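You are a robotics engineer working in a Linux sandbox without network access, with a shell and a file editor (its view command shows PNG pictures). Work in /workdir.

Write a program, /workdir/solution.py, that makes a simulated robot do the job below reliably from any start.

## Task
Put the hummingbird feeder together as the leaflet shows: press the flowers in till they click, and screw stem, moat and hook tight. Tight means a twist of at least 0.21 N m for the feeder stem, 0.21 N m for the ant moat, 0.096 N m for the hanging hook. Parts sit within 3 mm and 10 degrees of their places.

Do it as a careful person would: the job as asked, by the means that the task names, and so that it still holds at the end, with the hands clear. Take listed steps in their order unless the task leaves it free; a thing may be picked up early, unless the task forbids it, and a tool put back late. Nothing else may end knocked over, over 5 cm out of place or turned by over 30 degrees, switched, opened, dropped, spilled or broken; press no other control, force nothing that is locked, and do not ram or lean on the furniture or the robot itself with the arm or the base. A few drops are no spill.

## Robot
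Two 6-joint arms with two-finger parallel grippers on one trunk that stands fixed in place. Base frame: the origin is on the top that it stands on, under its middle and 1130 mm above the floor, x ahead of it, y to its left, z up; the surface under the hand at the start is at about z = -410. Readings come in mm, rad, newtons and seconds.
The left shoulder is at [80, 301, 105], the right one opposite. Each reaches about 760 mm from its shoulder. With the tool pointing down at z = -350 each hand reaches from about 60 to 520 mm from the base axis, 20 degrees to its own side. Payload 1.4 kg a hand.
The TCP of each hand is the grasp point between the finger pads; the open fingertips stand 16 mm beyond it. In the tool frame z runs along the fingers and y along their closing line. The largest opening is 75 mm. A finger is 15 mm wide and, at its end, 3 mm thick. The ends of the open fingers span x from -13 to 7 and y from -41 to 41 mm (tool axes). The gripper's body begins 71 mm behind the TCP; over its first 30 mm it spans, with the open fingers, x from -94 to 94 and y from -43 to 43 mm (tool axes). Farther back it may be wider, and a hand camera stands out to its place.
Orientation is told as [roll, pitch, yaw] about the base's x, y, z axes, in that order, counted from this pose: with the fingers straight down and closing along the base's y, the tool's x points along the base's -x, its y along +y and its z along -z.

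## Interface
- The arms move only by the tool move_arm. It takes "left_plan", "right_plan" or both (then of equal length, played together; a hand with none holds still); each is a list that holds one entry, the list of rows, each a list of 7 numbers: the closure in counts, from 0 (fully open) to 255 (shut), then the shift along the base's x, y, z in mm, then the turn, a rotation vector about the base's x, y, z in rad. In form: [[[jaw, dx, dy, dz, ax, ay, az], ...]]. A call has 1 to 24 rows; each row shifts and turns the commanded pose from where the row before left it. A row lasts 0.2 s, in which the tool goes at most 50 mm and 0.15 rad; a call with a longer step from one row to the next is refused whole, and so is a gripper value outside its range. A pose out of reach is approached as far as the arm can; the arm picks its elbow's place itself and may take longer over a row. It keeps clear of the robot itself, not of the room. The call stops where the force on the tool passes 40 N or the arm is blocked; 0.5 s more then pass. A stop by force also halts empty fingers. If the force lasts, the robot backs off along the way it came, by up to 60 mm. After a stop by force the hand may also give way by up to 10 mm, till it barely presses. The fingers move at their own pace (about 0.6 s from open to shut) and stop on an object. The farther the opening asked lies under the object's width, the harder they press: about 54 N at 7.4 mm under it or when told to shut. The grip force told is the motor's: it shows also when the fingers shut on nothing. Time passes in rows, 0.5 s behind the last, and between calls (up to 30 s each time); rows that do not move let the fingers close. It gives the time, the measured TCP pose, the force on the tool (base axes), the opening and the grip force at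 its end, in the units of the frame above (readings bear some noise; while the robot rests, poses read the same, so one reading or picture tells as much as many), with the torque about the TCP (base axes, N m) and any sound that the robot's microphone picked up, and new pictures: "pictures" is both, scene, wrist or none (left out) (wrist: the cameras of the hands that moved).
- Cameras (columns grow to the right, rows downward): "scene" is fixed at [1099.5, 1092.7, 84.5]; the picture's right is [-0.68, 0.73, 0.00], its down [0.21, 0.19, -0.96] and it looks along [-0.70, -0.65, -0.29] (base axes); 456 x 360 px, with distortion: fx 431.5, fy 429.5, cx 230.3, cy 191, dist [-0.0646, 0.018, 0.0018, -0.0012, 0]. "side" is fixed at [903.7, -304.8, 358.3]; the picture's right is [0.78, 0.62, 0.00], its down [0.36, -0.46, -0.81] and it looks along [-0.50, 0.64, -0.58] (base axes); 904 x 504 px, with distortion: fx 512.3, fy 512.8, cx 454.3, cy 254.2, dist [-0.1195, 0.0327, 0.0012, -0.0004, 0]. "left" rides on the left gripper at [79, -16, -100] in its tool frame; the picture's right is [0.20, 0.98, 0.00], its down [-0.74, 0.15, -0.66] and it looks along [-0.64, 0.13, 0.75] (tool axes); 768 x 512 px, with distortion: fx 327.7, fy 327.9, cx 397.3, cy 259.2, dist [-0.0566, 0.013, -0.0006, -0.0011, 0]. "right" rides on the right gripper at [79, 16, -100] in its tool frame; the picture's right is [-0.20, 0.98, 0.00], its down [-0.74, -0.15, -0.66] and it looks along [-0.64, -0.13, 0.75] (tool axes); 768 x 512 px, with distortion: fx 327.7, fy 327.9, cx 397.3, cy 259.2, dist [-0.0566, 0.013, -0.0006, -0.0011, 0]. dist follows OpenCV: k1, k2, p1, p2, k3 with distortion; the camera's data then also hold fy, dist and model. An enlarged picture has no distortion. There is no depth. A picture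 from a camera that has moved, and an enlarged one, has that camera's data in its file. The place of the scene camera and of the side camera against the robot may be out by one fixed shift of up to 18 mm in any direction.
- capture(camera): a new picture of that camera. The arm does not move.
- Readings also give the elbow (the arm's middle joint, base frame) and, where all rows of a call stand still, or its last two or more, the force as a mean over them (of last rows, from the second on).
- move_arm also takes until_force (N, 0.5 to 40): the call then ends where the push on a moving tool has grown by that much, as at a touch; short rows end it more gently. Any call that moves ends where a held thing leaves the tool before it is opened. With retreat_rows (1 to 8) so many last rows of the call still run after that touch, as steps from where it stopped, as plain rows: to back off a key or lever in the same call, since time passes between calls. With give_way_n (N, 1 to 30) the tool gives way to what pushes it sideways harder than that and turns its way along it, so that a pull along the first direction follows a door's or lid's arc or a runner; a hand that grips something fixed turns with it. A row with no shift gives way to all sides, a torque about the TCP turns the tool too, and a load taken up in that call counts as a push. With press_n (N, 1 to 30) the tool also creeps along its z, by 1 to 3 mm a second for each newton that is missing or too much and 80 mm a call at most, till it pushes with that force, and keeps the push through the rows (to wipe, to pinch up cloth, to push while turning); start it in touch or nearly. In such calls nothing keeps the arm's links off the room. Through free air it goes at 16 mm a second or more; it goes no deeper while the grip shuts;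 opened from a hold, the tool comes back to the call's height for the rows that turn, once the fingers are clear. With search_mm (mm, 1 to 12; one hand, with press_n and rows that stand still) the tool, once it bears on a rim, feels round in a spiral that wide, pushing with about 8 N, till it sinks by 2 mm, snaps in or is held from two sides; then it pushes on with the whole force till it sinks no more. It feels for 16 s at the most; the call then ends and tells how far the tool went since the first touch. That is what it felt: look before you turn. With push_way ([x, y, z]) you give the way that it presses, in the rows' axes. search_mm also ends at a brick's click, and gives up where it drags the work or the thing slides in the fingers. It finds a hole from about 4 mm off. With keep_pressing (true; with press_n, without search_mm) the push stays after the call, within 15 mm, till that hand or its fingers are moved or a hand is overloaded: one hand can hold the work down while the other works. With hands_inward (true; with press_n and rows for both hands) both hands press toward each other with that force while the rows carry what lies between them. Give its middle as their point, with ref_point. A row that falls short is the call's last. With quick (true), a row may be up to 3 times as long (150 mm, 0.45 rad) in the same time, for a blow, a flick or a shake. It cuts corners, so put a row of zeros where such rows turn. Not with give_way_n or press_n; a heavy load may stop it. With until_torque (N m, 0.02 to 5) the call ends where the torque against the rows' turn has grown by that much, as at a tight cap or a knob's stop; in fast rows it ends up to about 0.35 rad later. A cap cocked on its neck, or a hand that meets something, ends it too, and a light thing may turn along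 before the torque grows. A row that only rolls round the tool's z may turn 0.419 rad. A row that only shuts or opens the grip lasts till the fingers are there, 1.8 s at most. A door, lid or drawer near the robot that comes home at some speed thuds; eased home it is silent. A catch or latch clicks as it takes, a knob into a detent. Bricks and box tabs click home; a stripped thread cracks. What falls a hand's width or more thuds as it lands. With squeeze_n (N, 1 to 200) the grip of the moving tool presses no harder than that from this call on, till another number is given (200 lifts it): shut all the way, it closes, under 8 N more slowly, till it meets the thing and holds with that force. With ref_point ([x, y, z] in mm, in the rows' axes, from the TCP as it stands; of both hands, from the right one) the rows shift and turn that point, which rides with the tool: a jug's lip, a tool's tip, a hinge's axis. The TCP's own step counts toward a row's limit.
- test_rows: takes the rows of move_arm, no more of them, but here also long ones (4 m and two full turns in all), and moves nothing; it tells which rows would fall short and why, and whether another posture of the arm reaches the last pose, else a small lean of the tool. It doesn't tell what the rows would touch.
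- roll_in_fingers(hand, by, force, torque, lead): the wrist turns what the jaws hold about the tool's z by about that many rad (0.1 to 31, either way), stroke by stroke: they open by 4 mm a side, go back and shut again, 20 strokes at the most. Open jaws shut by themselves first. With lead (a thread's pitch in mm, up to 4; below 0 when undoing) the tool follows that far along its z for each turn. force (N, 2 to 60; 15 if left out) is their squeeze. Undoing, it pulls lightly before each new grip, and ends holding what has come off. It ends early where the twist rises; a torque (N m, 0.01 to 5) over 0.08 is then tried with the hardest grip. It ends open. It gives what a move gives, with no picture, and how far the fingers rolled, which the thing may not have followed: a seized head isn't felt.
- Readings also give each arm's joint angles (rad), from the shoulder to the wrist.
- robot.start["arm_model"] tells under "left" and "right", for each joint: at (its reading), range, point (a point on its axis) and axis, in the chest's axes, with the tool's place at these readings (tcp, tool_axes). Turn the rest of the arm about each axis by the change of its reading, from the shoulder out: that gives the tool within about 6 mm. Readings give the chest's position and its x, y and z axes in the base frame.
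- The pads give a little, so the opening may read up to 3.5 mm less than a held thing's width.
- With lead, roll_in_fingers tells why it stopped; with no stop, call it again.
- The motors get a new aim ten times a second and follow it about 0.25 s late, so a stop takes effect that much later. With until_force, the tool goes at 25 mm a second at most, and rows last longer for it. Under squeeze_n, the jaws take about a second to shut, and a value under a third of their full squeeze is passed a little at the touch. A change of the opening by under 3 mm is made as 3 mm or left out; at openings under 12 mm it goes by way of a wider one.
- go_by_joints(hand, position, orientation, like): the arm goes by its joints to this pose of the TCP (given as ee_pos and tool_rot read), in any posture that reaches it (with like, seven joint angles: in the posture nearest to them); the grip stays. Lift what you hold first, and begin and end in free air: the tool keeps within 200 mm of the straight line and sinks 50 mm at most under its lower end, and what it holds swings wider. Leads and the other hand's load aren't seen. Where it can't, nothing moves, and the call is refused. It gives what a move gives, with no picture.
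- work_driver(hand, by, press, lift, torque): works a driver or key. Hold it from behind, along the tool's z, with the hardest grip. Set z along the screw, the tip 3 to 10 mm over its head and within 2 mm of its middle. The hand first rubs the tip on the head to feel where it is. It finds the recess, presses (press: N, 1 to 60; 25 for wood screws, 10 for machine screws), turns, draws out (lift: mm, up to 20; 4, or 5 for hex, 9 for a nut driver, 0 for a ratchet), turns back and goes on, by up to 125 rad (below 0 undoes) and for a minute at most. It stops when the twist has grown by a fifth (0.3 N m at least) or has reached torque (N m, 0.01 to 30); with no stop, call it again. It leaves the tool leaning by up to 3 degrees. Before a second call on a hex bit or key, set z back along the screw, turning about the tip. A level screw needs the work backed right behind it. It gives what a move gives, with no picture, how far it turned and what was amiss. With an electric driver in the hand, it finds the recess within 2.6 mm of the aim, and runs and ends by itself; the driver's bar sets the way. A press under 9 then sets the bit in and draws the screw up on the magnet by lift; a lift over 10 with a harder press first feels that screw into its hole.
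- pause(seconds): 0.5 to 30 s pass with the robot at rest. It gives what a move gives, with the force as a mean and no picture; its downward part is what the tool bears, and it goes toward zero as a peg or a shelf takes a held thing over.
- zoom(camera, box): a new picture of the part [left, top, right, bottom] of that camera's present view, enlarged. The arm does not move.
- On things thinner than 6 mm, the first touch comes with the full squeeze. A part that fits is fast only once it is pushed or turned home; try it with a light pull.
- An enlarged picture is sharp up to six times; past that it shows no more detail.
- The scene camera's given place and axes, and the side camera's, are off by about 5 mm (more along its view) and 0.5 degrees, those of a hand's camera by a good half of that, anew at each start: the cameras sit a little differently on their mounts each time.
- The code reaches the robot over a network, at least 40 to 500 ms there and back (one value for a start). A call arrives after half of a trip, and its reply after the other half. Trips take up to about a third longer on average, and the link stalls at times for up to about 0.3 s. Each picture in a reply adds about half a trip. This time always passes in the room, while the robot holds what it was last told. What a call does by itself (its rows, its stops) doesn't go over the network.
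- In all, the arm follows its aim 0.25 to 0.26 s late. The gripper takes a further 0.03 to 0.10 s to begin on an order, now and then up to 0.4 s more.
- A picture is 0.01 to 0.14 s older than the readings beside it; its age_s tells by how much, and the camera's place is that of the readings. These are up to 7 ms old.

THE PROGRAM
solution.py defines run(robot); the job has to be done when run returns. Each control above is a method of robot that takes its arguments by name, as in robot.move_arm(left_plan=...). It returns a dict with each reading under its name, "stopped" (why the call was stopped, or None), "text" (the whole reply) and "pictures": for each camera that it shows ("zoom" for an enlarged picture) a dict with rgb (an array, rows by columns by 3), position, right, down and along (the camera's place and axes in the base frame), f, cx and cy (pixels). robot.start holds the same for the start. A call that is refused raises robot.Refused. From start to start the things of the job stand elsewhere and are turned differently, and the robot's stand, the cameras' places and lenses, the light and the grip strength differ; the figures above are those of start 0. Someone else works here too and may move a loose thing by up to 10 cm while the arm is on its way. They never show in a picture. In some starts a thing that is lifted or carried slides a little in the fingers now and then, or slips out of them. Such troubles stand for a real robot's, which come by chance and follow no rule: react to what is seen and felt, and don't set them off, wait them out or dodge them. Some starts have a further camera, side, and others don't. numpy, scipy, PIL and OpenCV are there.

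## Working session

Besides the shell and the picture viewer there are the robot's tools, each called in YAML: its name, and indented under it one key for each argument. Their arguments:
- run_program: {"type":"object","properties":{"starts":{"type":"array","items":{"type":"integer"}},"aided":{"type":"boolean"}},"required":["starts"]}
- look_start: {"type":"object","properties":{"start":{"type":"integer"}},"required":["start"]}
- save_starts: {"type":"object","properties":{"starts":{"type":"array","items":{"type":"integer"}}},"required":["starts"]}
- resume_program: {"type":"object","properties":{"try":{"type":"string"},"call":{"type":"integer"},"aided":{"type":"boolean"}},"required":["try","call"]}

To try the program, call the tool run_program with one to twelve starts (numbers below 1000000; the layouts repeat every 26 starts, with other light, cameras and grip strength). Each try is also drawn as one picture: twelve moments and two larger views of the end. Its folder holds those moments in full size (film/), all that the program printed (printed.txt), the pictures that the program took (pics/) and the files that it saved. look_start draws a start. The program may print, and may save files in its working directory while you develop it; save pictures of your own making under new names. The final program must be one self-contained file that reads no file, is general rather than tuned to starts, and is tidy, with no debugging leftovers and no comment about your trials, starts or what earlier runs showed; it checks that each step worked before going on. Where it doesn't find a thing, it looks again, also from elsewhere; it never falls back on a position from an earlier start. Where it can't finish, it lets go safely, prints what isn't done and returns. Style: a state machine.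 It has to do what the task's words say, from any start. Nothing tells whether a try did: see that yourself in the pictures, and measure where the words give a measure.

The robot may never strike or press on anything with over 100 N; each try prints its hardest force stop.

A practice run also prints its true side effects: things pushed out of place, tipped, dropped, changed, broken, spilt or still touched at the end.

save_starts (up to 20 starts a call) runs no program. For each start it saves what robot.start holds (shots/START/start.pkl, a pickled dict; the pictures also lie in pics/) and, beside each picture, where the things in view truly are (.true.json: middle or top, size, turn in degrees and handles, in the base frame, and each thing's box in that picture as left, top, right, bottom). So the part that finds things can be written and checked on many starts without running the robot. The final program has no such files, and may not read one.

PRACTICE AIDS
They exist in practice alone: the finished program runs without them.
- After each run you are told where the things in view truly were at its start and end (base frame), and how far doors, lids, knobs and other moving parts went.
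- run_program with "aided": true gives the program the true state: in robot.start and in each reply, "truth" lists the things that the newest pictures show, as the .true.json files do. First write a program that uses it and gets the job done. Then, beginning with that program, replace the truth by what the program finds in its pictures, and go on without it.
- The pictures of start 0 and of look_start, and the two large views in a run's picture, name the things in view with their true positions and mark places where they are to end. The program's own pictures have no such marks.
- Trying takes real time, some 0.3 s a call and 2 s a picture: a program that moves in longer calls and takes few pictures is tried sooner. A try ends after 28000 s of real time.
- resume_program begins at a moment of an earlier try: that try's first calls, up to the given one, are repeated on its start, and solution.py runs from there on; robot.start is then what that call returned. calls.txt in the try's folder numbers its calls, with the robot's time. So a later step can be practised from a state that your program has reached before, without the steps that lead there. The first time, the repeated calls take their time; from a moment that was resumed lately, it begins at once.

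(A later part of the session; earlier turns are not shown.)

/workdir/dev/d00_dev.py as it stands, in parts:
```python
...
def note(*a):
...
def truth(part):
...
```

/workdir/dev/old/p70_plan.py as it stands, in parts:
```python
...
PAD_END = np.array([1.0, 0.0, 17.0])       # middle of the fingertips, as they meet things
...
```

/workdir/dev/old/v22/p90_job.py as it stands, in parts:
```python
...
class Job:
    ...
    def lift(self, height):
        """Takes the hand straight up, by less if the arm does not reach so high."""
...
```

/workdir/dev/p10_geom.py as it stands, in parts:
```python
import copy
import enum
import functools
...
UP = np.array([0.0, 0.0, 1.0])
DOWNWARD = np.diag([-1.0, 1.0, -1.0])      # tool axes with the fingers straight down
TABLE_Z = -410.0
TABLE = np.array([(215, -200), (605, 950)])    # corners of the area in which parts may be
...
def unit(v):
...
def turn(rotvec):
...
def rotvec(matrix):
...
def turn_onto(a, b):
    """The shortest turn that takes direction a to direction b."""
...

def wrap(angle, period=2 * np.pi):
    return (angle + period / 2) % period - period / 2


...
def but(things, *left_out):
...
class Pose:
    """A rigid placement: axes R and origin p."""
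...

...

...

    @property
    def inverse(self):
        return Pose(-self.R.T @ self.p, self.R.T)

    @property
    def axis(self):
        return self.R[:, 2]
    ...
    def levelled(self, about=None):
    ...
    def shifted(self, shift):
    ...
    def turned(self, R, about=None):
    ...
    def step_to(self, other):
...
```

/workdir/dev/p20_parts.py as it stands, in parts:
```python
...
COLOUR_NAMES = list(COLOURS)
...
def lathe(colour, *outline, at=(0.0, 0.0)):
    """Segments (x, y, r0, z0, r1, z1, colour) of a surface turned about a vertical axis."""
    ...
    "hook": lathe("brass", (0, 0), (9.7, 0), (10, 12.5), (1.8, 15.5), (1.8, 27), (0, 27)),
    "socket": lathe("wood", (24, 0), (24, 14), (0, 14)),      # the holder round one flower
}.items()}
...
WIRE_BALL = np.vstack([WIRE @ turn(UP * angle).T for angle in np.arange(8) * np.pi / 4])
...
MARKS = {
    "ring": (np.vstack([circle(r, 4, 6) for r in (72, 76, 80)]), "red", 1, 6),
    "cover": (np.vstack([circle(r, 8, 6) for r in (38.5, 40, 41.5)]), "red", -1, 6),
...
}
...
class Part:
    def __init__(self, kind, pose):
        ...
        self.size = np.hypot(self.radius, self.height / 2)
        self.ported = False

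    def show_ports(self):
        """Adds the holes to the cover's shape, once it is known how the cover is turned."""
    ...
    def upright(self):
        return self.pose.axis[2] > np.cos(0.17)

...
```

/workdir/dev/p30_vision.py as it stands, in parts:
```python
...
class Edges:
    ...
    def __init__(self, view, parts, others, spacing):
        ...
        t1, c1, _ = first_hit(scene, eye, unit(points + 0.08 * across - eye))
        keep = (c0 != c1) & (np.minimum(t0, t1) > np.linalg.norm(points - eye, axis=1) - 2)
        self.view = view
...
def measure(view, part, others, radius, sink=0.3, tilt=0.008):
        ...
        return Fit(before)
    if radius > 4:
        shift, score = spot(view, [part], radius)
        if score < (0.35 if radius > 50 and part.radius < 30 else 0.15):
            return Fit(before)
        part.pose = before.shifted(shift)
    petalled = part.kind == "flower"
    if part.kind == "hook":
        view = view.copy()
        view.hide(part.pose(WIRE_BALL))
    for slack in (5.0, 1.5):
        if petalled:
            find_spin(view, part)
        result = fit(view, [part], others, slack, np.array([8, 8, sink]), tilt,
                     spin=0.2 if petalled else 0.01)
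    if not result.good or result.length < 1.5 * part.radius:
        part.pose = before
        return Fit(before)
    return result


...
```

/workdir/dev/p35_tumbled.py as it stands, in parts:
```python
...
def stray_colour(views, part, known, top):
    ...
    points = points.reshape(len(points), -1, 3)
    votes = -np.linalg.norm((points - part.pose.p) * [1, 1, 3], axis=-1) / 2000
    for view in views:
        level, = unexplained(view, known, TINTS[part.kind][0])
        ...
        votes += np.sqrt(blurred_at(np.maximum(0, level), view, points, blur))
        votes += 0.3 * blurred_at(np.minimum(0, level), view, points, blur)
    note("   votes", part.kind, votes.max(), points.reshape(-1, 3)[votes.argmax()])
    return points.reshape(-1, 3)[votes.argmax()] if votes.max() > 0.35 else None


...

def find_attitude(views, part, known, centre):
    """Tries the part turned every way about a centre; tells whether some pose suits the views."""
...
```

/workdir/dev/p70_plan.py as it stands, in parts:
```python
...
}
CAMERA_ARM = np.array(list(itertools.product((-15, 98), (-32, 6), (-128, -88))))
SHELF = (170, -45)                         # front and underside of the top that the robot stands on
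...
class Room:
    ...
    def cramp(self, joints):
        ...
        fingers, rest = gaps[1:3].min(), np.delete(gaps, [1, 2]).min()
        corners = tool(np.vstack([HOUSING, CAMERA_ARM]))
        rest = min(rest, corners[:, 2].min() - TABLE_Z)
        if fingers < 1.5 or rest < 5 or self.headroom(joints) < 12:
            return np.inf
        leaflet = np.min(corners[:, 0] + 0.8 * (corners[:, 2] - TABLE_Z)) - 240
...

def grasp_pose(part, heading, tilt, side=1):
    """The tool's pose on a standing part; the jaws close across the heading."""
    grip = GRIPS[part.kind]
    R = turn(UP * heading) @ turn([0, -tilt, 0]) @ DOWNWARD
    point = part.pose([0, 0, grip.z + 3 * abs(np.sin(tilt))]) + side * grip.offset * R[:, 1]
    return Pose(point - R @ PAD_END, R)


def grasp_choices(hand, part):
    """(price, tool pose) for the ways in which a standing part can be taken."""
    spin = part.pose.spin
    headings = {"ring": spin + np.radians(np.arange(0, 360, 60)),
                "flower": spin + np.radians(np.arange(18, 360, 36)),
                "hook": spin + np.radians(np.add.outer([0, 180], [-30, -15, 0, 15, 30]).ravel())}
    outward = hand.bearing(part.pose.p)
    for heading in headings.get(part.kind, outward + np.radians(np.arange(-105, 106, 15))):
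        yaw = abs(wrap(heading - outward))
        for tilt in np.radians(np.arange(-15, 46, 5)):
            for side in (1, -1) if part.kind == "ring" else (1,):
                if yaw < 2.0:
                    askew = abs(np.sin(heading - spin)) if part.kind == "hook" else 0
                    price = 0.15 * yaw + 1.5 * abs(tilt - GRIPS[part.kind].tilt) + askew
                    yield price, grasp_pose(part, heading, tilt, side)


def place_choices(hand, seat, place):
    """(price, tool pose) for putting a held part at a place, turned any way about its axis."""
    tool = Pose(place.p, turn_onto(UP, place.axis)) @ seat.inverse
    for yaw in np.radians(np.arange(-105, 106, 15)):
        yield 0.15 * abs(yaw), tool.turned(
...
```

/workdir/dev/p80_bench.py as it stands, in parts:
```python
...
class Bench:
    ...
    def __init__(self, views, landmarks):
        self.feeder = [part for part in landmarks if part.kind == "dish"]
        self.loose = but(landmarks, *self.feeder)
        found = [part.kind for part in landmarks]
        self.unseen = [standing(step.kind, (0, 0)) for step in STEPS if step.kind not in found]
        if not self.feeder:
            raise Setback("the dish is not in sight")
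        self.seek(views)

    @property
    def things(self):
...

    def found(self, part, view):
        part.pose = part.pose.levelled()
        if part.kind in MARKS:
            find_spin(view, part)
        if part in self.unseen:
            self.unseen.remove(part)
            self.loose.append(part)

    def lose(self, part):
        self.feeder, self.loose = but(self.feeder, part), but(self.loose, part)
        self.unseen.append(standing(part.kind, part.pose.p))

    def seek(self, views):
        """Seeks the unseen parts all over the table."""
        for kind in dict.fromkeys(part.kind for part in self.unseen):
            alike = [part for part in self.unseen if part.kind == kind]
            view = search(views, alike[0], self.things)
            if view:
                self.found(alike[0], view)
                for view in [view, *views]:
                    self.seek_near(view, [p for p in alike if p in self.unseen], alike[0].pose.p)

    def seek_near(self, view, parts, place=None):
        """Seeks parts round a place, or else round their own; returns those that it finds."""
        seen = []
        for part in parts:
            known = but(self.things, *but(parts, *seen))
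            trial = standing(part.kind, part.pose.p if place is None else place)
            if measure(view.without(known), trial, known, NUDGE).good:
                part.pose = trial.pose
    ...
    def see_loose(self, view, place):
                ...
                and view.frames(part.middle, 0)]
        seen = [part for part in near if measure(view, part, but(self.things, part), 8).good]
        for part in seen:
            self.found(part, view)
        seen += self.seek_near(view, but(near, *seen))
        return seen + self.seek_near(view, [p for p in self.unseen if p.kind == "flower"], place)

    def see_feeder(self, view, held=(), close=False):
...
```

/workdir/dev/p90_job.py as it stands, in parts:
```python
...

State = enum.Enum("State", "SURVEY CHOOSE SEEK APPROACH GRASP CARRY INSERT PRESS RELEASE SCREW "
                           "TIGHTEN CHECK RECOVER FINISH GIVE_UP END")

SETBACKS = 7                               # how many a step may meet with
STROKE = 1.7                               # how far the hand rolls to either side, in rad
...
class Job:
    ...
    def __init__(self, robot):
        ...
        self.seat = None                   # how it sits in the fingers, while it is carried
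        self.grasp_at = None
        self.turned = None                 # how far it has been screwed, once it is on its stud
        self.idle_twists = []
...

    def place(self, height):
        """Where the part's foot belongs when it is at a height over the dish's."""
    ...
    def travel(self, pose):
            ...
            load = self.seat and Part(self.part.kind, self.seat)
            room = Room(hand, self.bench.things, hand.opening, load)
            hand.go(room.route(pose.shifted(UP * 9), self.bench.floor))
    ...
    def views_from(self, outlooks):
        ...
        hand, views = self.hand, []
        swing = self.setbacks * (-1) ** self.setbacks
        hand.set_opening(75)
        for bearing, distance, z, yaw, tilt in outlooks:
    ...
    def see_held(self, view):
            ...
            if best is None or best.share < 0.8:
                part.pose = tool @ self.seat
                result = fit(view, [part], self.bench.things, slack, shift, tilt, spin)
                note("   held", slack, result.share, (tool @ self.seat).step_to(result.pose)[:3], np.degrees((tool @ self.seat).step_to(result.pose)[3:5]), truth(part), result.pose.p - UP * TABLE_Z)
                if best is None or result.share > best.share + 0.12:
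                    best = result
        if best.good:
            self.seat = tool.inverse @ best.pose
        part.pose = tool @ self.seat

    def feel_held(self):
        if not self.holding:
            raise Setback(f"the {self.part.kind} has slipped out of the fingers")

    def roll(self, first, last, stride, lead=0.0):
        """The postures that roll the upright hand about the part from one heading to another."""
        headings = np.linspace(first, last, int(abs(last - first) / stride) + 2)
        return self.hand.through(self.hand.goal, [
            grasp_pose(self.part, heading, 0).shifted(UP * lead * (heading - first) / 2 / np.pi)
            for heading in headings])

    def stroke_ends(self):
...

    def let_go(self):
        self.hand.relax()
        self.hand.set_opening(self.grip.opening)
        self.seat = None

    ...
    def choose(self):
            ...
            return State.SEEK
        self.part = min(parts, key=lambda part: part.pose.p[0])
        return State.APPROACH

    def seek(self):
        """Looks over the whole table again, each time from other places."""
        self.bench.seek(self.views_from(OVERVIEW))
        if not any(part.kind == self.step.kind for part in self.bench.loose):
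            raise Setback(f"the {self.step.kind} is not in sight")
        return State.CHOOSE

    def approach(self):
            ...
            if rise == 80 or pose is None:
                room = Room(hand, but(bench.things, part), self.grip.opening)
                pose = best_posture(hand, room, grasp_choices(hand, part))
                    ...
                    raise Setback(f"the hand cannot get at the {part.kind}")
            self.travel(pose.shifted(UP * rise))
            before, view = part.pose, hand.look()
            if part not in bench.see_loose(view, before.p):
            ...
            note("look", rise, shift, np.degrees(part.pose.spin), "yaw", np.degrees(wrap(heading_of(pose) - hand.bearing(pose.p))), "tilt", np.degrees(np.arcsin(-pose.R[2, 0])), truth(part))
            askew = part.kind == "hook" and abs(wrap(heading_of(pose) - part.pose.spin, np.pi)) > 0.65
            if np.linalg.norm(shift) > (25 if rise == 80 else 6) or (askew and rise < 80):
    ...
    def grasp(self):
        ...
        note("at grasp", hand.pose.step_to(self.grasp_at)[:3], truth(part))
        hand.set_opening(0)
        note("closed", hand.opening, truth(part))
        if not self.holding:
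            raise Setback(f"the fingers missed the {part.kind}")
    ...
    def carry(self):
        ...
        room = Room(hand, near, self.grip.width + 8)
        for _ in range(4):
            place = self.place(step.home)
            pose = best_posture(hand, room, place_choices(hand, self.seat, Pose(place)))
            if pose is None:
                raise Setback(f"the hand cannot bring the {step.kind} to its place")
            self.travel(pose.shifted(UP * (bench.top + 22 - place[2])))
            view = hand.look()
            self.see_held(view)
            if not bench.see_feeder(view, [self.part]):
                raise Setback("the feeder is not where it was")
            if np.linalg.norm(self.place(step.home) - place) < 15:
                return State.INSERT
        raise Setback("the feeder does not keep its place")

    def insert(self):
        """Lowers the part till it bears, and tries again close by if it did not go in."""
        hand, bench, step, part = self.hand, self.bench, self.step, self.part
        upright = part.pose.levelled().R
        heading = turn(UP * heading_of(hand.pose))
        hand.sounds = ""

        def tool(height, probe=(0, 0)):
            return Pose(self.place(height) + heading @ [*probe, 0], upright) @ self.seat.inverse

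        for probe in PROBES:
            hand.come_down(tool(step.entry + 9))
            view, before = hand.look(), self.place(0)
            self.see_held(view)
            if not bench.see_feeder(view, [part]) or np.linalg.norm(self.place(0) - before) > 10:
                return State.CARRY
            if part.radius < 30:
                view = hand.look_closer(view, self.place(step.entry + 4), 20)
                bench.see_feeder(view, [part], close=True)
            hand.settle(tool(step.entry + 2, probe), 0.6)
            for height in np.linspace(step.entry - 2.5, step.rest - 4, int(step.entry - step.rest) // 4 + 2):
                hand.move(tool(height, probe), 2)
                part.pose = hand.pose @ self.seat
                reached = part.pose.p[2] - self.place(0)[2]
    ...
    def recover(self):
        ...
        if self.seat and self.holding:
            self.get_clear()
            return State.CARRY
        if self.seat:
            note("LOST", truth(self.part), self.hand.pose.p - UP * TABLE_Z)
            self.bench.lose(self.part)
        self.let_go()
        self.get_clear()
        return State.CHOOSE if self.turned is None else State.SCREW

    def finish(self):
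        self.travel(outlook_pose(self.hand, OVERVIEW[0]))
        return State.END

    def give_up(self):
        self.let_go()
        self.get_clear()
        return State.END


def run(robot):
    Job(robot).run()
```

```bash
cd /workdir/dev; python - <<'E'
def edit(f,*pairs):
    s=open(f).read()
    for a,b in pairs:
        assert s.count(a)==1,(f,a,s.count(a))
        s=s.replace(a,b)
    open(f,'w').write(s)
edit('p10_geom.py',('''def wrap(''','''def angle_between(a, b):
    return np.arccos(np.clip(np.dot(a, b), -1, 1))


def wrap('''))
edit('p20_parts.py',('''lathe("wood", (24, 0), (24, 14), (0, 14)),      # the holder round one flower''','''lathe("wood", (21, 0), (21, 11), (0, 11)),      # the holder round one flower'''),
('''        return self.pose.axis[2] > np.cos(0.17)''','''        return angle_between(self.pose.axis, UP) < 0.17'''))
edit('p30_vision.py',('''        keep = (c0 != c1)''','''        if parts[0].kind == "flower":          # the holder may lie behind it
            c0[np.isinf(t0)] = c1[np.isinf(t1)] = COLOUR_NAMES.index("wood")
        keep = (c0 != c1)'''),
('''    if radius > 4:
        shift, score = spot(view, [part], radius)
        if score < (0.35 if radius > 50 and part.radius < 30 else 0.15):
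            return Fit(before)
        part.pose = before.shifted(shift)
    petalled = part.kind == "flower"
    if part.kind == "hook":
        view = view.copy()
        view.hide(part.pose(WIRE_BALL))
    for slack in (5.0, 1.5):
        if petalled:
            find_spin(view, part)
        result = fit(view, [part], others, slack, np.array([8, 8, sink]), tilt,
                     spin=0.2 if petalled else 0.01)
    if not result.good or result.length < 1.5 * part.radius:
        part.pose = before
        return Fit(before)
    return result
''','''    shift, score = spot(view, [part], radius) if radius else (0, 1)
    if score < (0.35 if radius > 50 and part.small else 0.15):
        return Fit(before)
    petalled = part.kind == "flower"
    for start in (shift, 0) if 0 < radius < 10 else (shift,):
        part.pose, clear = before.shifted(start), view.copy()
        if part.kind == "hook":
            clear.hide(part.pose(WIRE_BALL))
        for slack in (5.0, 1.5):
            if petalled:
                find_spin(clear, part)
            result = fit(clear, [part], others, slack, np.array([8, 8, sink]), tilt,
                         spin=0.2 if petalled else 0.01)
        if result.good and result.length > 1.5 * part.radius:
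            return result
    part.pose = before
    return Fit(before)
'''))
edit('p20_parts.py',('''        self.ported = False

''','''        self.small = self.radius < 30
        self.ported = False

'''))
edit('p35_tumbled.py',('''    votes = -np.linalg.norm((points - part.pose.p) * [1, 1, 3], axis=-1) / 2000
''','''    votes, voters = 0, 1
'''),
('''        votes += 0.3 * blurred_at(np.minimum(0, level), view, points, blur)
''','''        votes += 0.3 * blurred_at(np.minimum(0, level), view, points, blur)
        voters += view.shows(view.project(points))
    votes = votes / voters - np.linalg.norm((points - part.pose.p) * [1, 1, 3], axis=-1) / 6000
'''),('votes.max() > 0.35','votes.max() > 0.04'),
('''def find_attitude(''','''def see_tumbled(view, part, others):
    """Measures anew a part that does not stand upright; tells whether it is still there."""
    before = part.pose
    if not fit(view, [part], others, 4, 2.0, 0.04, 0.05).good:
        part.pose = before
    note("   tumbled", before.step_to(part.pose)[:3], spot(view, [part], 6)[1])
    return spot(view, [part], 6)[1] > 0.2


def find_attitude('''))
edit('p70_plan.py',('''CAMERA_ARM =''','''# The same for a part that has tumbled; z is the point of its axis that the fingers close on.
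HOLDS = {kind: grip._replace(z=grip.z + 4) for kind, grip in GRIPS.items()} | {
    "stem": Grip(0, 52.0, 10, 40, 0.0), "hook": Grip(0, 6.5, 20, 46, 0.0)}
CAMERA_ARM ='''),
('''        corners = tool(np.vstack([HOUSING, CAMERA_ARM]))
''','''        corners = tool(np.vstack([HOUSING, CAMERA_ARM]))
        if tool(np.vstack(self.pieces[1:5]))[:, 2].min() < TABLE_Z:
            return np.inf
'''),
('''def grasp_pose(part, heading, tilt, side=1):
    """The tool's pose on a standing part; the jaws close across the heading."""
    grip = GRIPS[part.kind]
    R = turn(UP * heading) @ turn([0, -tilt, 0]) @ DOWNWARD
    point = part.pose([0, 0, grip.z + 3 * abs(np.sin(tilt))]) + side * grip.offset * R[:, 1]
    return Pose(point - R @ PAD_END, R)
''','''def grip_for(part):
    return (GRIPS if part.upright else HOLDS)[part.kind]


def grasp_pose(part, heading, tilt, side=1):
    """The tool's pose on a part; the jaws close across the heading."""
    grip, corner = grip_for(part), 3 * abs(np.sin(tilt))
    R = turn(UP * heading) @ turn([0, -tilt, 0]) @ DOWNWARD
    point = part.pose(UP * grip.z + side * grip.offset * R[:, 1] @ part.pose.R * [1, 1, 0])
    if part.upright:
        point[2] += corner
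    else:
        point += 5 * R[:, 2]
        point[2] = max(point[2], max(part.lowest, TABLE_Z) + 1 + corner)
    return Pose(point - R @ PAD_END, R)
'''),
('''    """(price, tool pose) for the ways in which a standing part can be taken."""
    spin = part.pose.spin
''','''    """(price, tool pose) for the ways in which a part can be taken."""
    spin, axis = part.pose.spin, part.pose.axis
'''),
('''    outward = hand.bearing(part.pose.p)
    for heading in headings.get(part.kind, outward + np.radians(np.arange(-105, 106, 15))):
        yaw = abs(wrap(heading - outward))
        for tilt in np.radians(np.arange(-15, 46, 5)):
            for side in (1, -1) if part.kind == "ring" else (1,):
                if yaw < 2.0:
                    askew = abs(np.sin(heading - spin)) if part.kind == "hook" else 0
                    price = 0.15 * yaw + 1.5 * abs(tilt - GRIPS[part.kind].tilt) + askew
                    yield price, grasp_pose(part, heading, tilt, side)
''','''    outward = hand.bearing(part.pose.p)
    headings = headings.get(part.kind, outward + np.radians(np.arange(-105, 106, 15)))
    if abs(axis[2]) < 0.96 and part.kind != "ring":
        headings = np.arctan2(axis[1], axis[0]) + np.add.outer([0, np.pi], [-0.2, 0, 0.2]).ravel()
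    for heading in headings[np.abs(wrap(headings - outward)) < 2.0]:
        for tilt in np.radians(np.arange(-15 if part.upright else -40, 61, 5)):
            for side in (1, -1) if part.kind == "ring" else (1,):
                pose = grasp_pose(part, heading, tilt, side)
                if part.upright:
                    askew = abs(np.sin(heading - spin)) if part.kind == "hook" else 0
                    price = 1.5 * abs(tilt - GRIPS[part.kind].tilt) + askew
                else:
                    price = 2 * angle_between(pose.axis, -axis) + 2 * abs(pose.R[:, 1] @ axis)
                yield price + 0.15 * abs(wrap(heading - outward)), pose
'''))
s=open('p70_plan.py').read()
s+='''

def rest_choices(hand, held, others):
    """(price, tool pose) for setting a held part down on a free spot, as upright as may be.

    The held part's pose is given in tool axes.
    """
    points = np.vstack([part.pose(surface(part.kind)) for part in others])[:, :2]
    for bearing, distance in itertools.product(np.radians(np.arange(-50, 51, 10)), (300, 340, 380)):
        place = hand.chain.points[0] * [1, 1, 0] + turn(UP * bearing) @ [distance, 0, TABLE_Z]
        free = min(np.linalg.norm(points - place[:2], axis=1).min(), place[0] - TABLE[0, 0]) - held.radius
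        for price, pose in place_choices(hand, held.pose, Pose(place)) if free > 30 else ():
            back = rotvec(turn_onto(pose.axis, -UP))
            for lean in np.arange(0, max(0.01, np.linalg.norm(back) - 0.5), 0.087):
                leaning = pose.turned(turn(unit(back) * lean), place)
                drop = TABLE_Z - (leaning @ held.pose)(surface(held.kind))[:, 2].min()
                yield price + 4 * lean + 30 / min(free, 90), leaning.shifted(UP * drop)
'''
open('p70_plan.py','w').write(s)
edit('p80_bench.py',('''        self.loose = but(landmarks, *self.feeder)
''','''        self.loose = but(landmarks, *self.feeder)
        self.holder = []
'''),
('''        self.seek(views)

''','''        for kind in dict.fromkeys(part.kind for part in self.unseen):
            self.seek(views, kind)

'''),
('''    @property
    def top(self):''','''    @property
    def obstacles(self):
        return self.things + self.holder

    @property
    def top(self):'''),
('''    def found(self, part, view):
        part.pose = part.pose.levelled()
        if part.kind in MARKS:
            find_spin(view, part)
        if part in self.unseen:
            self.unseen.remove(part)
            self.loose.append(part)

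    def lose(self, part):
        self.feeder, self.loose = but(self.feeder, part), but(self.loose, part)
        self.unseen.append(standing(part.kind, part.pose.p))

    def seek(self, views):
        """Seeks the unseen parts all over the table."""
        for kind in dict.fromkeys(part.kind for part in self.unseen):
            alike = [part for part in self.unseen if part.kind == kind]
            view = search(views, alike[0], self.things)
            if view:
                self.found(alike[0], view)
                for view in [view, *views]:
                    self.seek_near(view, [p for p in alike if p in self.unseen], alike[0].pose.p)
''','''    def found(self, part, view):
        if part.upright:
            part.pose = part.pose.levelled(part.middle)
            if part.kind in MARKS:
                find_spin(view, part)
            if part.kind == "flower" and abs(part.pose.p[2] - TABLE_Z - HOLDER_LIFT) < 2:
                self.holder = [standing("socket", part.pose.p)] + [
                    old for old in self.holder if np.linalg.norm(old.pose.p - part.pose.p) > 20]
        if part in self.unseen:
            self.unseen.remove(part)
            self.loose.append(part)

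    def lose(self, part):
        self.feeder, self.loose = but(self.feeder, part), but(self.loose, part)
        self.unseen.append(standing(part.kind, part.middle))

    def seek(self, views, kind):
        """Seeks the unseen parts of a kind, standing upright anywhere; tells if any is found."""
        alike = [part for part in self.unseen if part.kind == kind]
        view = search(views, alike[0], self.things)
        if view:
            self.found(alike[0], view)
            for view in [view, *views]:
                self.seek_near(view, [p for p in alike if p in self.unseen], alike[0].pose.p)
        return view is not None
'''),
('''            trial = standing(part.kind, part.pose.p if place is None else place)
''','''            trial = copy.copy(part) if place is None else standing(part.kind, place)
'''),
('''        seen = [part for part in near if measure(view, part, but(self.things, part), 8).good]
        for part in seen:
            self.found(part, view)
        seen += self.seek_near(view, but(near, *seen))
        return seen + self.seek_near(view, [p for p in self.unseen if p.kind == "flower"], place)
''','''        upright = [part for part in near if part.upright]
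        seen = [part for part in upright if measure(view, part, but(self.things, part), 8).good]
        for part in seen:
            self.found(part, view)
        seen += self.seek_near(view, but(upright, *seen))
        seen += [part for part in but(near, *upright) if see_tumbled(view, part, but(self.things, part))]
        return seen + self.seek_near(view, [p for p in self.unseen if p.kind == "flower"], place)
'''),
('standing(step.kind, (0, 0))','standing(step.kind, TABLE.mean(0))'))
E
```

```text
(no output)
```

```bash
cd /workdir/dev; cat > ed.py <<'E'
def edit(f,*pairs):
    s=open(f).read()
    for a,b in pairs:
        assert s.count(a)==1,(f,a,s.count(a))
        s=s.replace(a,b)
    open(f,'w').write(s)
E
python - <<'E'
from ed import edit
edit('p80_bench.py',('''    def seek_near(self''','''    def seek_fallen(self, views, part, centre):
        """Seeks a part in any pose about a centre; tells whether it is found."""
        if not find_attitude(views, part, self.things, centre):
            return False
        if part.upright and any(np.linalg.norm((socket.middle - part.middle)[:2]) < 9
                                for socket in self.holder):
            part.pose = standing(part.kind, part.middle).pose
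        self.found(part, max(views, key=lambda view: view.frames(centre, -20)))
        return True

    def seek_near(self'''))
edit('p90_job.py',
('''"SURVEY CHOOSE SEEK APPROACH GRASP CARRY INSERT PRESS RELEASE SCREW "
                           "TIGHTEN CHECK''','''"SURVEY CHOOSE SEEK APPROACH GRASP SET_DOWN CARRY INSERT PRESS RELEASE "
                           "SCREW TIGHTEN CHECK'''),
('SETBACKS = 7 ','SETBACKS = 14'),
('''        self.grasp_at = None
''','''        self.grip = None
        self.grasp_at = None
'''),
('''    @property
    def grip(self):
        return GRIPS[self.step.kind]

''',''),
('''    def place(self, height):''','''    @property
    def well_held(self):
        """Whether the part sits straight enough in the fingers to be fitted."""
        limit = 0.65 if self.part.kind in ("flower", "shade") else 0.4
        return self.grip is GRIPS[self.part.kind] and angle_between(self.seat.axis, -UP) < limit

    def place(self, height):'''),
('''            room = Room(hand, self.bench.things, hand.opening, load)''','''            room = Room(hand, self.bench.obstacles, hand.opening, load)'''),
('''        swing = self.setbacks * (-1) ** self.setbacks
''','''        swing = self.setbacks % 5 * (-1) ** self.setbacks
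'''),
('''        part.pose = tool @ self.seat

    def feel_held''','''        part.pose = tool @ self.seat
        return best.good

    def see_fitted(self):
        """Whether the part is seen at its place on the feeder."""
        hand, bench, part = self.hand, self.bench, self.part
        for rise in (0, 30):
            hand.lift(rise)
            view = hand.look()
            bench.see_feeder(view)
            trial = copy.copy(part)
            result = measure(view, trial, but(bench.things, part), 0, 0.05, 0.03)
            note("check", result.share, trial.pose.p - part.pose.p, np.degrees(trial.pose.axis[:2]), spot(view, [part], 3)[1], truth(part), truth(bench.feeder[0]))
            if result.good:
                if part.kind in ("ring", "flower"):
                    part.pose = Pose((trial if part.kind == "ring" else part).pose.p, trial.pose.levelled().R)
                return True
        return spot(view, [part], 3)[1] > 0.1

    def feel_held'''),
('''    def let_go(self):
        self.hand.relax()
        self.hand.set_opening(self.grip.opening)
''','''    def let_go(self):
        self.hand.relax()
        self.hand.set_opening(self.grip.opening if self.grip else 75)
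'''),
('''        self.part = min(parts, key=lambda part: part.pose.p[0])
        return State.APPROACH
''','''        parts.sort(key=lambda part: (not part.upright, part.pose.p[0]))
        self.part = parts[self.setbacks % len(parts)]
        self.grip = grip_for(self.part)
        return State.APPROACH
'''),
('''        """Looks over the whole table again, each time from other places."""
        self.bench.seek(self.views_from(OVERVIEW))
        if not any(part.kind == self.step.kind for part in self.bench.loose):
            raise Setback(f"the {self.step.kind} is not in sight")
        return State.CHOOSE
''','''        """Looks all over the table, and from close by where the part was last or seems to be."""
        hand, bench = self.hand, self.bench
        part = [part for part in bench.unseen if part.kind == self.step.kind][-1]
        overview = self.views_from(OVERVIEW)
        if not part.small and bench.seek(overview, part.kind):
            return State.CHOOSE
        for _ in range(3):
            place = part.pose.p
            views = self.views_from(outlooks_round(hand, place, max(-270, bench.top + 45)))
            if not part.small and bench.seek(views, part.kind):
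                return State.CHOOSE
            centre = stray_colour(views + overview, part, bench.things, bench.top + 20)
            if centre is None:
                break
            if np.linalg.norm((centre - place)[:2]) < 70:
                if bench.seek_fallen(views, part, centre):
                    return State.CHOOSE
                break
            part.pose = standing(part.kind, centre).pose
        raise Setback(f"the {part.kind} is not in sight")
'''),
('''                room = Room(hand, but(bench.things, part), self.grip.opening)''','''                room = Room(hand, but(bench.obstacles, part), self.grip.opening)'''),
('''            self.travel(pose.shifted(UP * rise))
            before''','''            self.travel(pose.shifted(UP * min(rise, 130 * -pose.axis[2] - 25)))
            before'''),
('''            if part.kind == "hook":
                find_spin(hand''','''            by_wire = self.grip is GRIPS["hook"]
            if by_wire:
                find_spin(hand'''),
('''            askew = part.kind == "hook" and abs''','''            askew = by_wire and abs'''),
('''        hand.set_opening(0)
        note("closed", hand.opening, truth(part))
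''','''        if hand.pose.p[2] - self.grasp_at.p[2] > 7:
            raise Setback(f"something keeps the fingers from the {part.kind}")
        hand.set_opening(0)
        note("closed", hand.opening, truth(part))
'''),
('''        if part.kind == "hook":
            part.pose = Pose(part.pose.p, turn(UP * heading_of(hand.pose)))
        self.seat = hand.pose.inverse @ part.pose
        self.seat.p[1] = self.grasp_at.inverse(part.pose.p)[1]      # the jaws have centred it
        self.bench.loose.remove(part)
        self.hand.lift(45)
        self.see_held(hand.look())
        return State.CARRY
''','''        if self.grip is GRIPS["hook"]:
            part.pose = Pose(part.pose.p, turn(UP * heading_of(hand.pose)))
        seat, hold = hand.pose.inverse @ part.pose, UP * self.grip.z
        if not part.upright:                   # the jaws have squared it, and they centre it
            seat = seat.turned(turn_onto(seat.axis, unit(seat.axis * [1, 0, 1])), seat(hold))
        self.seat = seat.shifted((self.grasp_at.inverse(part.pose(hold)) - seat(hold)) * [0, 1, 0])
        self.bench.loose.remove(part)
        self.hand.lift(45)
        seen = self.see_held(hand.look())
        return State.CARRY if self.well_held and (seen or not part.small) else State.SET_DOWN

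    def set_down(self):
        """Puts a badly held part down within easy reach, as upright as may be, to take it anew."""
        hand, bench, part = self.hand, self.bench, self.part
        room = Room(hand, bench.obstacles, self.grip.opening)
        pose = best_posture(hand, room, rest_choices(hand, Part(part.kind, self.seat), bench.obstacles))
        if pose is None:
            raise Setback(f"there is no room to set the {part.kind} down")
        self.travel(pose.shifted(UP * 15))
        self.feel_held()
        for depth in (-1, 2, 5):
            hand.move(pose.shifted(-UP * depth), 2)
            note("  set", depth, (hand.pose @ self.seat).p - UP * TABLE_Z, np.degrees(angle_between((hand.pose @ self.seat).axis, UP)), "tilt", np.degrees(np.arcsin(-pose.R[2, 0])), truth(part))
            if hand.pose.p[2] > pose.p[2] - depth + 1.5:
                break
        part.pose = hand.pose @ self.seat
        self.let_go()
        if angle_between(part.pose.axis, UP) < 0.45:
            part.pose = Pose([*part.pose.p[:2], TABLE_Z], part.pose.levelled().R)
            bench.loose.append(part)
        else:
            bench.lose(part)
        self.setbacks += 1
        hand.lift(60)
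        note("  left", truth(part))
        return State.CHOOSE
'''),
('''        for _ in range(4):
            place = self.place(step.home)
''','''        for aside in ((0, 0, 0), (0, 0, 0), (30, 90, 20), (30, -90, 20)):
            place = self.place(step.home)
'''),
('''            self.travel(pose.shifted(UP * (bench.top + 22 - place[2])))
            view = hand.look()
            self.see_held(view)
            if not bench.see_feeder(view, [self.part]):
                raise Setback("the feeder is not where it was")
            if np.linalg.norm(self.place(step.home) - place) < 15:
                return State.INSERT
        raise Setback("the feeder does not keep its place")
''','''            self.travel(pose.shifted(UP * (bench.top + 22 - place[2]) + aside))
            view = hand.look()
            self.see_held(view)
            if bench.see_feeder(view, [self.part]) and np.linalg.norm(self.place(step.home) - place) < 15:
                return State.INSERT
        raise Setback("the feeder is not where it was")
'''),
('''            if not bench.see_feeder(view, [part]) or np.linalg.norm(self.place(0) - before) > 10:
                return State.CARRY
            if part.radius < 30:''','''            bench.see_feeder(view, [part])
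            if np.linalg.norm(self.place(0) - before) > 10:
                raise Setback("the feeder is not where it was")
            if part.small:'''),
('''        hand, bench, step, part = self.hand, self.bench, self.step, self.part
        part.pose = Pose(self.place(step.home), part.pose.R)
        for rise in (0, 30):
            self.hand.lift(rise)
            view = hand.look()
            bench.see_feeder(view)
            trial = copy.copy(part)
            result = measure(view, trial, but(bench.things, part), 0, 0.05, 0.03)
            note("check", result.share, trial.pose.p - part.pose.p, np.degrees(trial.pose.axis[:2]), spot(view, [part], 3)[1], truth(part), truth(bench.feeder[0]))
            if result.good:
                break
        else:
            if spot(view, [part], 3)[1] < 0.1 and not step.twist:
                bench.lose(part)
                raise Setback(f"the {part.kind} is not on the feeder")
        if part.kind == "ring":
            part.pose = trial.pose.levelled()
        if part.kind == "flower":
            part.pose = Pose(part.pose.p, trial.pose.levelled().R)
            self.ports.pop(0)
''','''        step, part = self.step, self.part
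        part.pose = Pose(self.place(step.home), part.pose.R)
        if not self.see_fitted() and not step.twist:
            self.bench.lose(part)
            raise Setback(f"the {part.kind} is not on the feeder")
        if part.kind == "flower":
            self.ports.pop(0)
'''),
('''            self.get_clear()
            return State.CARRY
        if self.seat:
            note("LOST", truth(self.part), self.hand.pose.p - UP * TABLE_Z)
            self.bench.lose(self.part)
        self.let_go()
        self.get_clear()
        return''','''            self.get_clear()
            return State.CARRY if self.well_held and self.setbacks % 3 else State.SET_DOWN
        if self.seat:
            note("LOST", truth(self.part), self.hand.pose.p - UP * TABLE_Z)
            self.part.pose = self.hand.pose @ self.seat
            self.bench.lose(self.part)
        self.let_go()
        self.get_clear()
        if self.turned == 0 and (not self.see_fitted() or self.setbacks % 4 == 3):
            self.bench.lose(self.part)
            self.turned = None
        return'''),
('''    def give_up(self):
        self.let_go()
''','''    def give_up(self):
        """Sets down what the hand holds and gets clear."""
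        if self.seat and self.holding:
            with contextlib.suppress(Setback):
                self.set_down()
        self.let_go()
'''))
edit('p10_geom.py',('import copy\n','import contextlib\nimport copy\n'))
E
cat > t3.py <<'E'
from rp import *
import time
H,P,C,get=recorded('23_14')
others=[P['dish']]
def show(pose,part):
    if pose is None: return 'none'
    return 'y%+4d t%+3d lean%3d'%(np.degrees(wrap(heading_of(pose)-H.bearing(pose.p))),np.degrees(np.arcsin(-pose.R[2,0])),np.degrees(angle_between(pose.axis,-part.pose.axis)))
print('reach')
for kind,pl in (('shade',(287,828)),('shade',(460,746)),('shade',(400,780)),('shade',(470,780)),('moat',(540,-60)),('moat',(580,-60)),('guard',(580,110)),('stem',(590,100))):
    p=standing(kind,pl);print(kind,round(np.hypot(pl[0]-60,pl[1]-300)),show(best_posture(H,Room(H,others,GRIPS[kind].opening),grasp_choices(H,p)),p))
for kind,tilt,xy in (('stem',92,(480,330)),('hook',100,(480,380)),('hook',100,(540,380)),('flower',180,(460,520)),('flower',90,(460,520)),('moat',149,(480,0)),('flower',90,(340,100))):
    for az in (0,60,120,180) if tilt<180 else (0,):
        p=Part(kind,Pose([*xy,0],turn(UP*(H.bearing(np.r_[xy,0])+np.radians(az)))@turn([0,np.radians(tilt),0])@turn(UP*np.pi/2)))
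        p.pose=p.pose.shifted(UP*(TABLE_Z-Part('whole hook' if kind=='hook' else kind,p.pose).lowest));t=time.time()
        g=best_posture(H,Room(H,others,HOLDS[kind].opening),grasp_choices(H,p));s=show(g,p)
        if g:
            seat=g.inverse@p.pose;r=best_posture(H,Room(H,others,HOLDS[kind].opening),rest_choices(H,Part(kind,seat),others))
            s+=' -> '+show(r,p)[:11]+(' part %d at %s'%(np.degrees(angle_between((r@seat).axis,UP)),(r@seat).p.round()) if r else '')
        print(kind,tilt,xy,az,s,'%.1fs'%(time.time()-t))
E
python t3.py
```

```text
[0] survey [1, 2, 3, 4, 3, 3, 2, 3, 4, 3, 6, 5, 6, 3, 2] 12 2.19
[0] survey [1, 2, 3, 4, 3, 4, 3, 2, 3, 2, 6, 5, 6, 3, 2] 12 1.16
reach
shade 575 none
shade 599 none
shade 588 none
shade 631 none
moat 600 none
moat 632 none
guard 554 y  +0 t+39 lean 40
stem 566 y  +0 t+29 lean 29
stem 92 (480, 330) 0 y  +0 t+14 lean107 -> y  +0 t+57  part 49 at [ 351.   56. -400.] 9.3s
stem 92 (480, 330) 60 y +54 t+10 lean102 -> y +28 t+62  part 39 at [ 389.  110. -402.] 8.1s
stem 92 (480, 330) 120 y -67 t+45 lean 47 -> y+103 t-47  part 0 at [ 320.   81. -410.] 0.9s
stem 92 (480, 330) 180 y  +0 t+25 lean 67 -> y-105 t-52  part 14 at [ 379.  184. -407.] 4.8s
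hook 100 (480, 380) 0 y  +0 t +5 lean105 -> y  +0 t+45  part 59 at [ 379.  184. -402.] 12.5s
hook 100 (480, 380) 60 y +59 t +0 lean100 -> y  +0 t+45  part 54 at [ 379.  184. -402.] 11.1s
hook 100 (480, 380) 120 y -61 t+45 lean 55 -> y-103 t-40  part 14 at [ 379.  184. -408.] 6.2s
hook 100 (480, 380) 180 y  +0 t+14 lean 85 -> y-104 t-40  part 44 at [ 379.  184. -403.] 14.1s
hook 100 (540, 380) 0 y  +0 t+20 lean119 -> y  +0 t+45  part 74 at [ 379.  184. -401.] 16.1s
hook 100 (540, 380) 60 y +59 t+25 lean125 -> y  +0 t+45  part 79 at [ 379.  184. -401.] 18.3s
hook 100 (540, 380) 120 y -61 t+45 lean 55 -> y-103 t-40  part 14 at [ 379.  184. -408.] 6.2s
hook 100 (540, 380) 180 y  +0 t+29 lean 70 -> y-104 t-40  part 29 at [ 379.  184. -405.] 10.3s
flower 180 (460, 520) 0 y -36 t+39 lean140 -> y-105 t-40  part 99 at [ 379.  184. -394.] 28.2s
flower 90 (460, 520) 0 y  +0 t+14 lean105 -> y  +0 t+45  part 59 at [ 379.  184. -406.] 11.6s
flower 90 (460, 520) 60 y +58 t+14 lean105 -> y  +0 t+45  part 59 at [ 379.  184. -406.] 11.4s
flower 90 (460, 520) 120 y -62 t+45 lean 45 -> y-103 t-40  part 4 at [ 379.  184. -410.] 2.4s
flower 90 (460, 520) 180 y -11 t+45 lean 46 -> y +87 t-39  part 4 at [ 354.  130. -410.] 3.1s
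moat 149 (480, 0) 0 y  +0 t+45 lean166 -> y+105 t-46  part 119 at [ 354.  130. -377.] 31.5s
moat 149 (480, 0) 60 y +48 t+45 lean164 -> y+113 t-40  part 119 at [ 354.  130. -377.] 31.1s
moat 149 (480, 0) 120 y -49 t+45 lean104 -> y+111 t-44  part 59 at [ 389.  110. -391.] 15.2s
moat 149 (480, 0) 180 y  +0 t+45 lean104 -> y+105 t-44  part 59 at [ 354.  130. -391.] 14.3s
flower 90 (340, 100) 0 y  +0 t -5 lean 85 -> y  +0 t+45  part 39 at [ 379.  184. -407.] 6.5s
flower 90 (340, 100) 60 y +57 t-14 lean 75 -> y  +0 t+45  part 29 at [ 379.  184. -408.] 4.8s
flower 90 (340, 100) 120 y -63 t+45 lean 45 -> y-103 t-40  part 4 at [ 379.  184. -410.] 2.3s
flower 90 (340, 100) 180 y  +0 t+29 lean 59 -> y-104 t-40  part 19 at [ 379.  184. -409.] 6.1s
```

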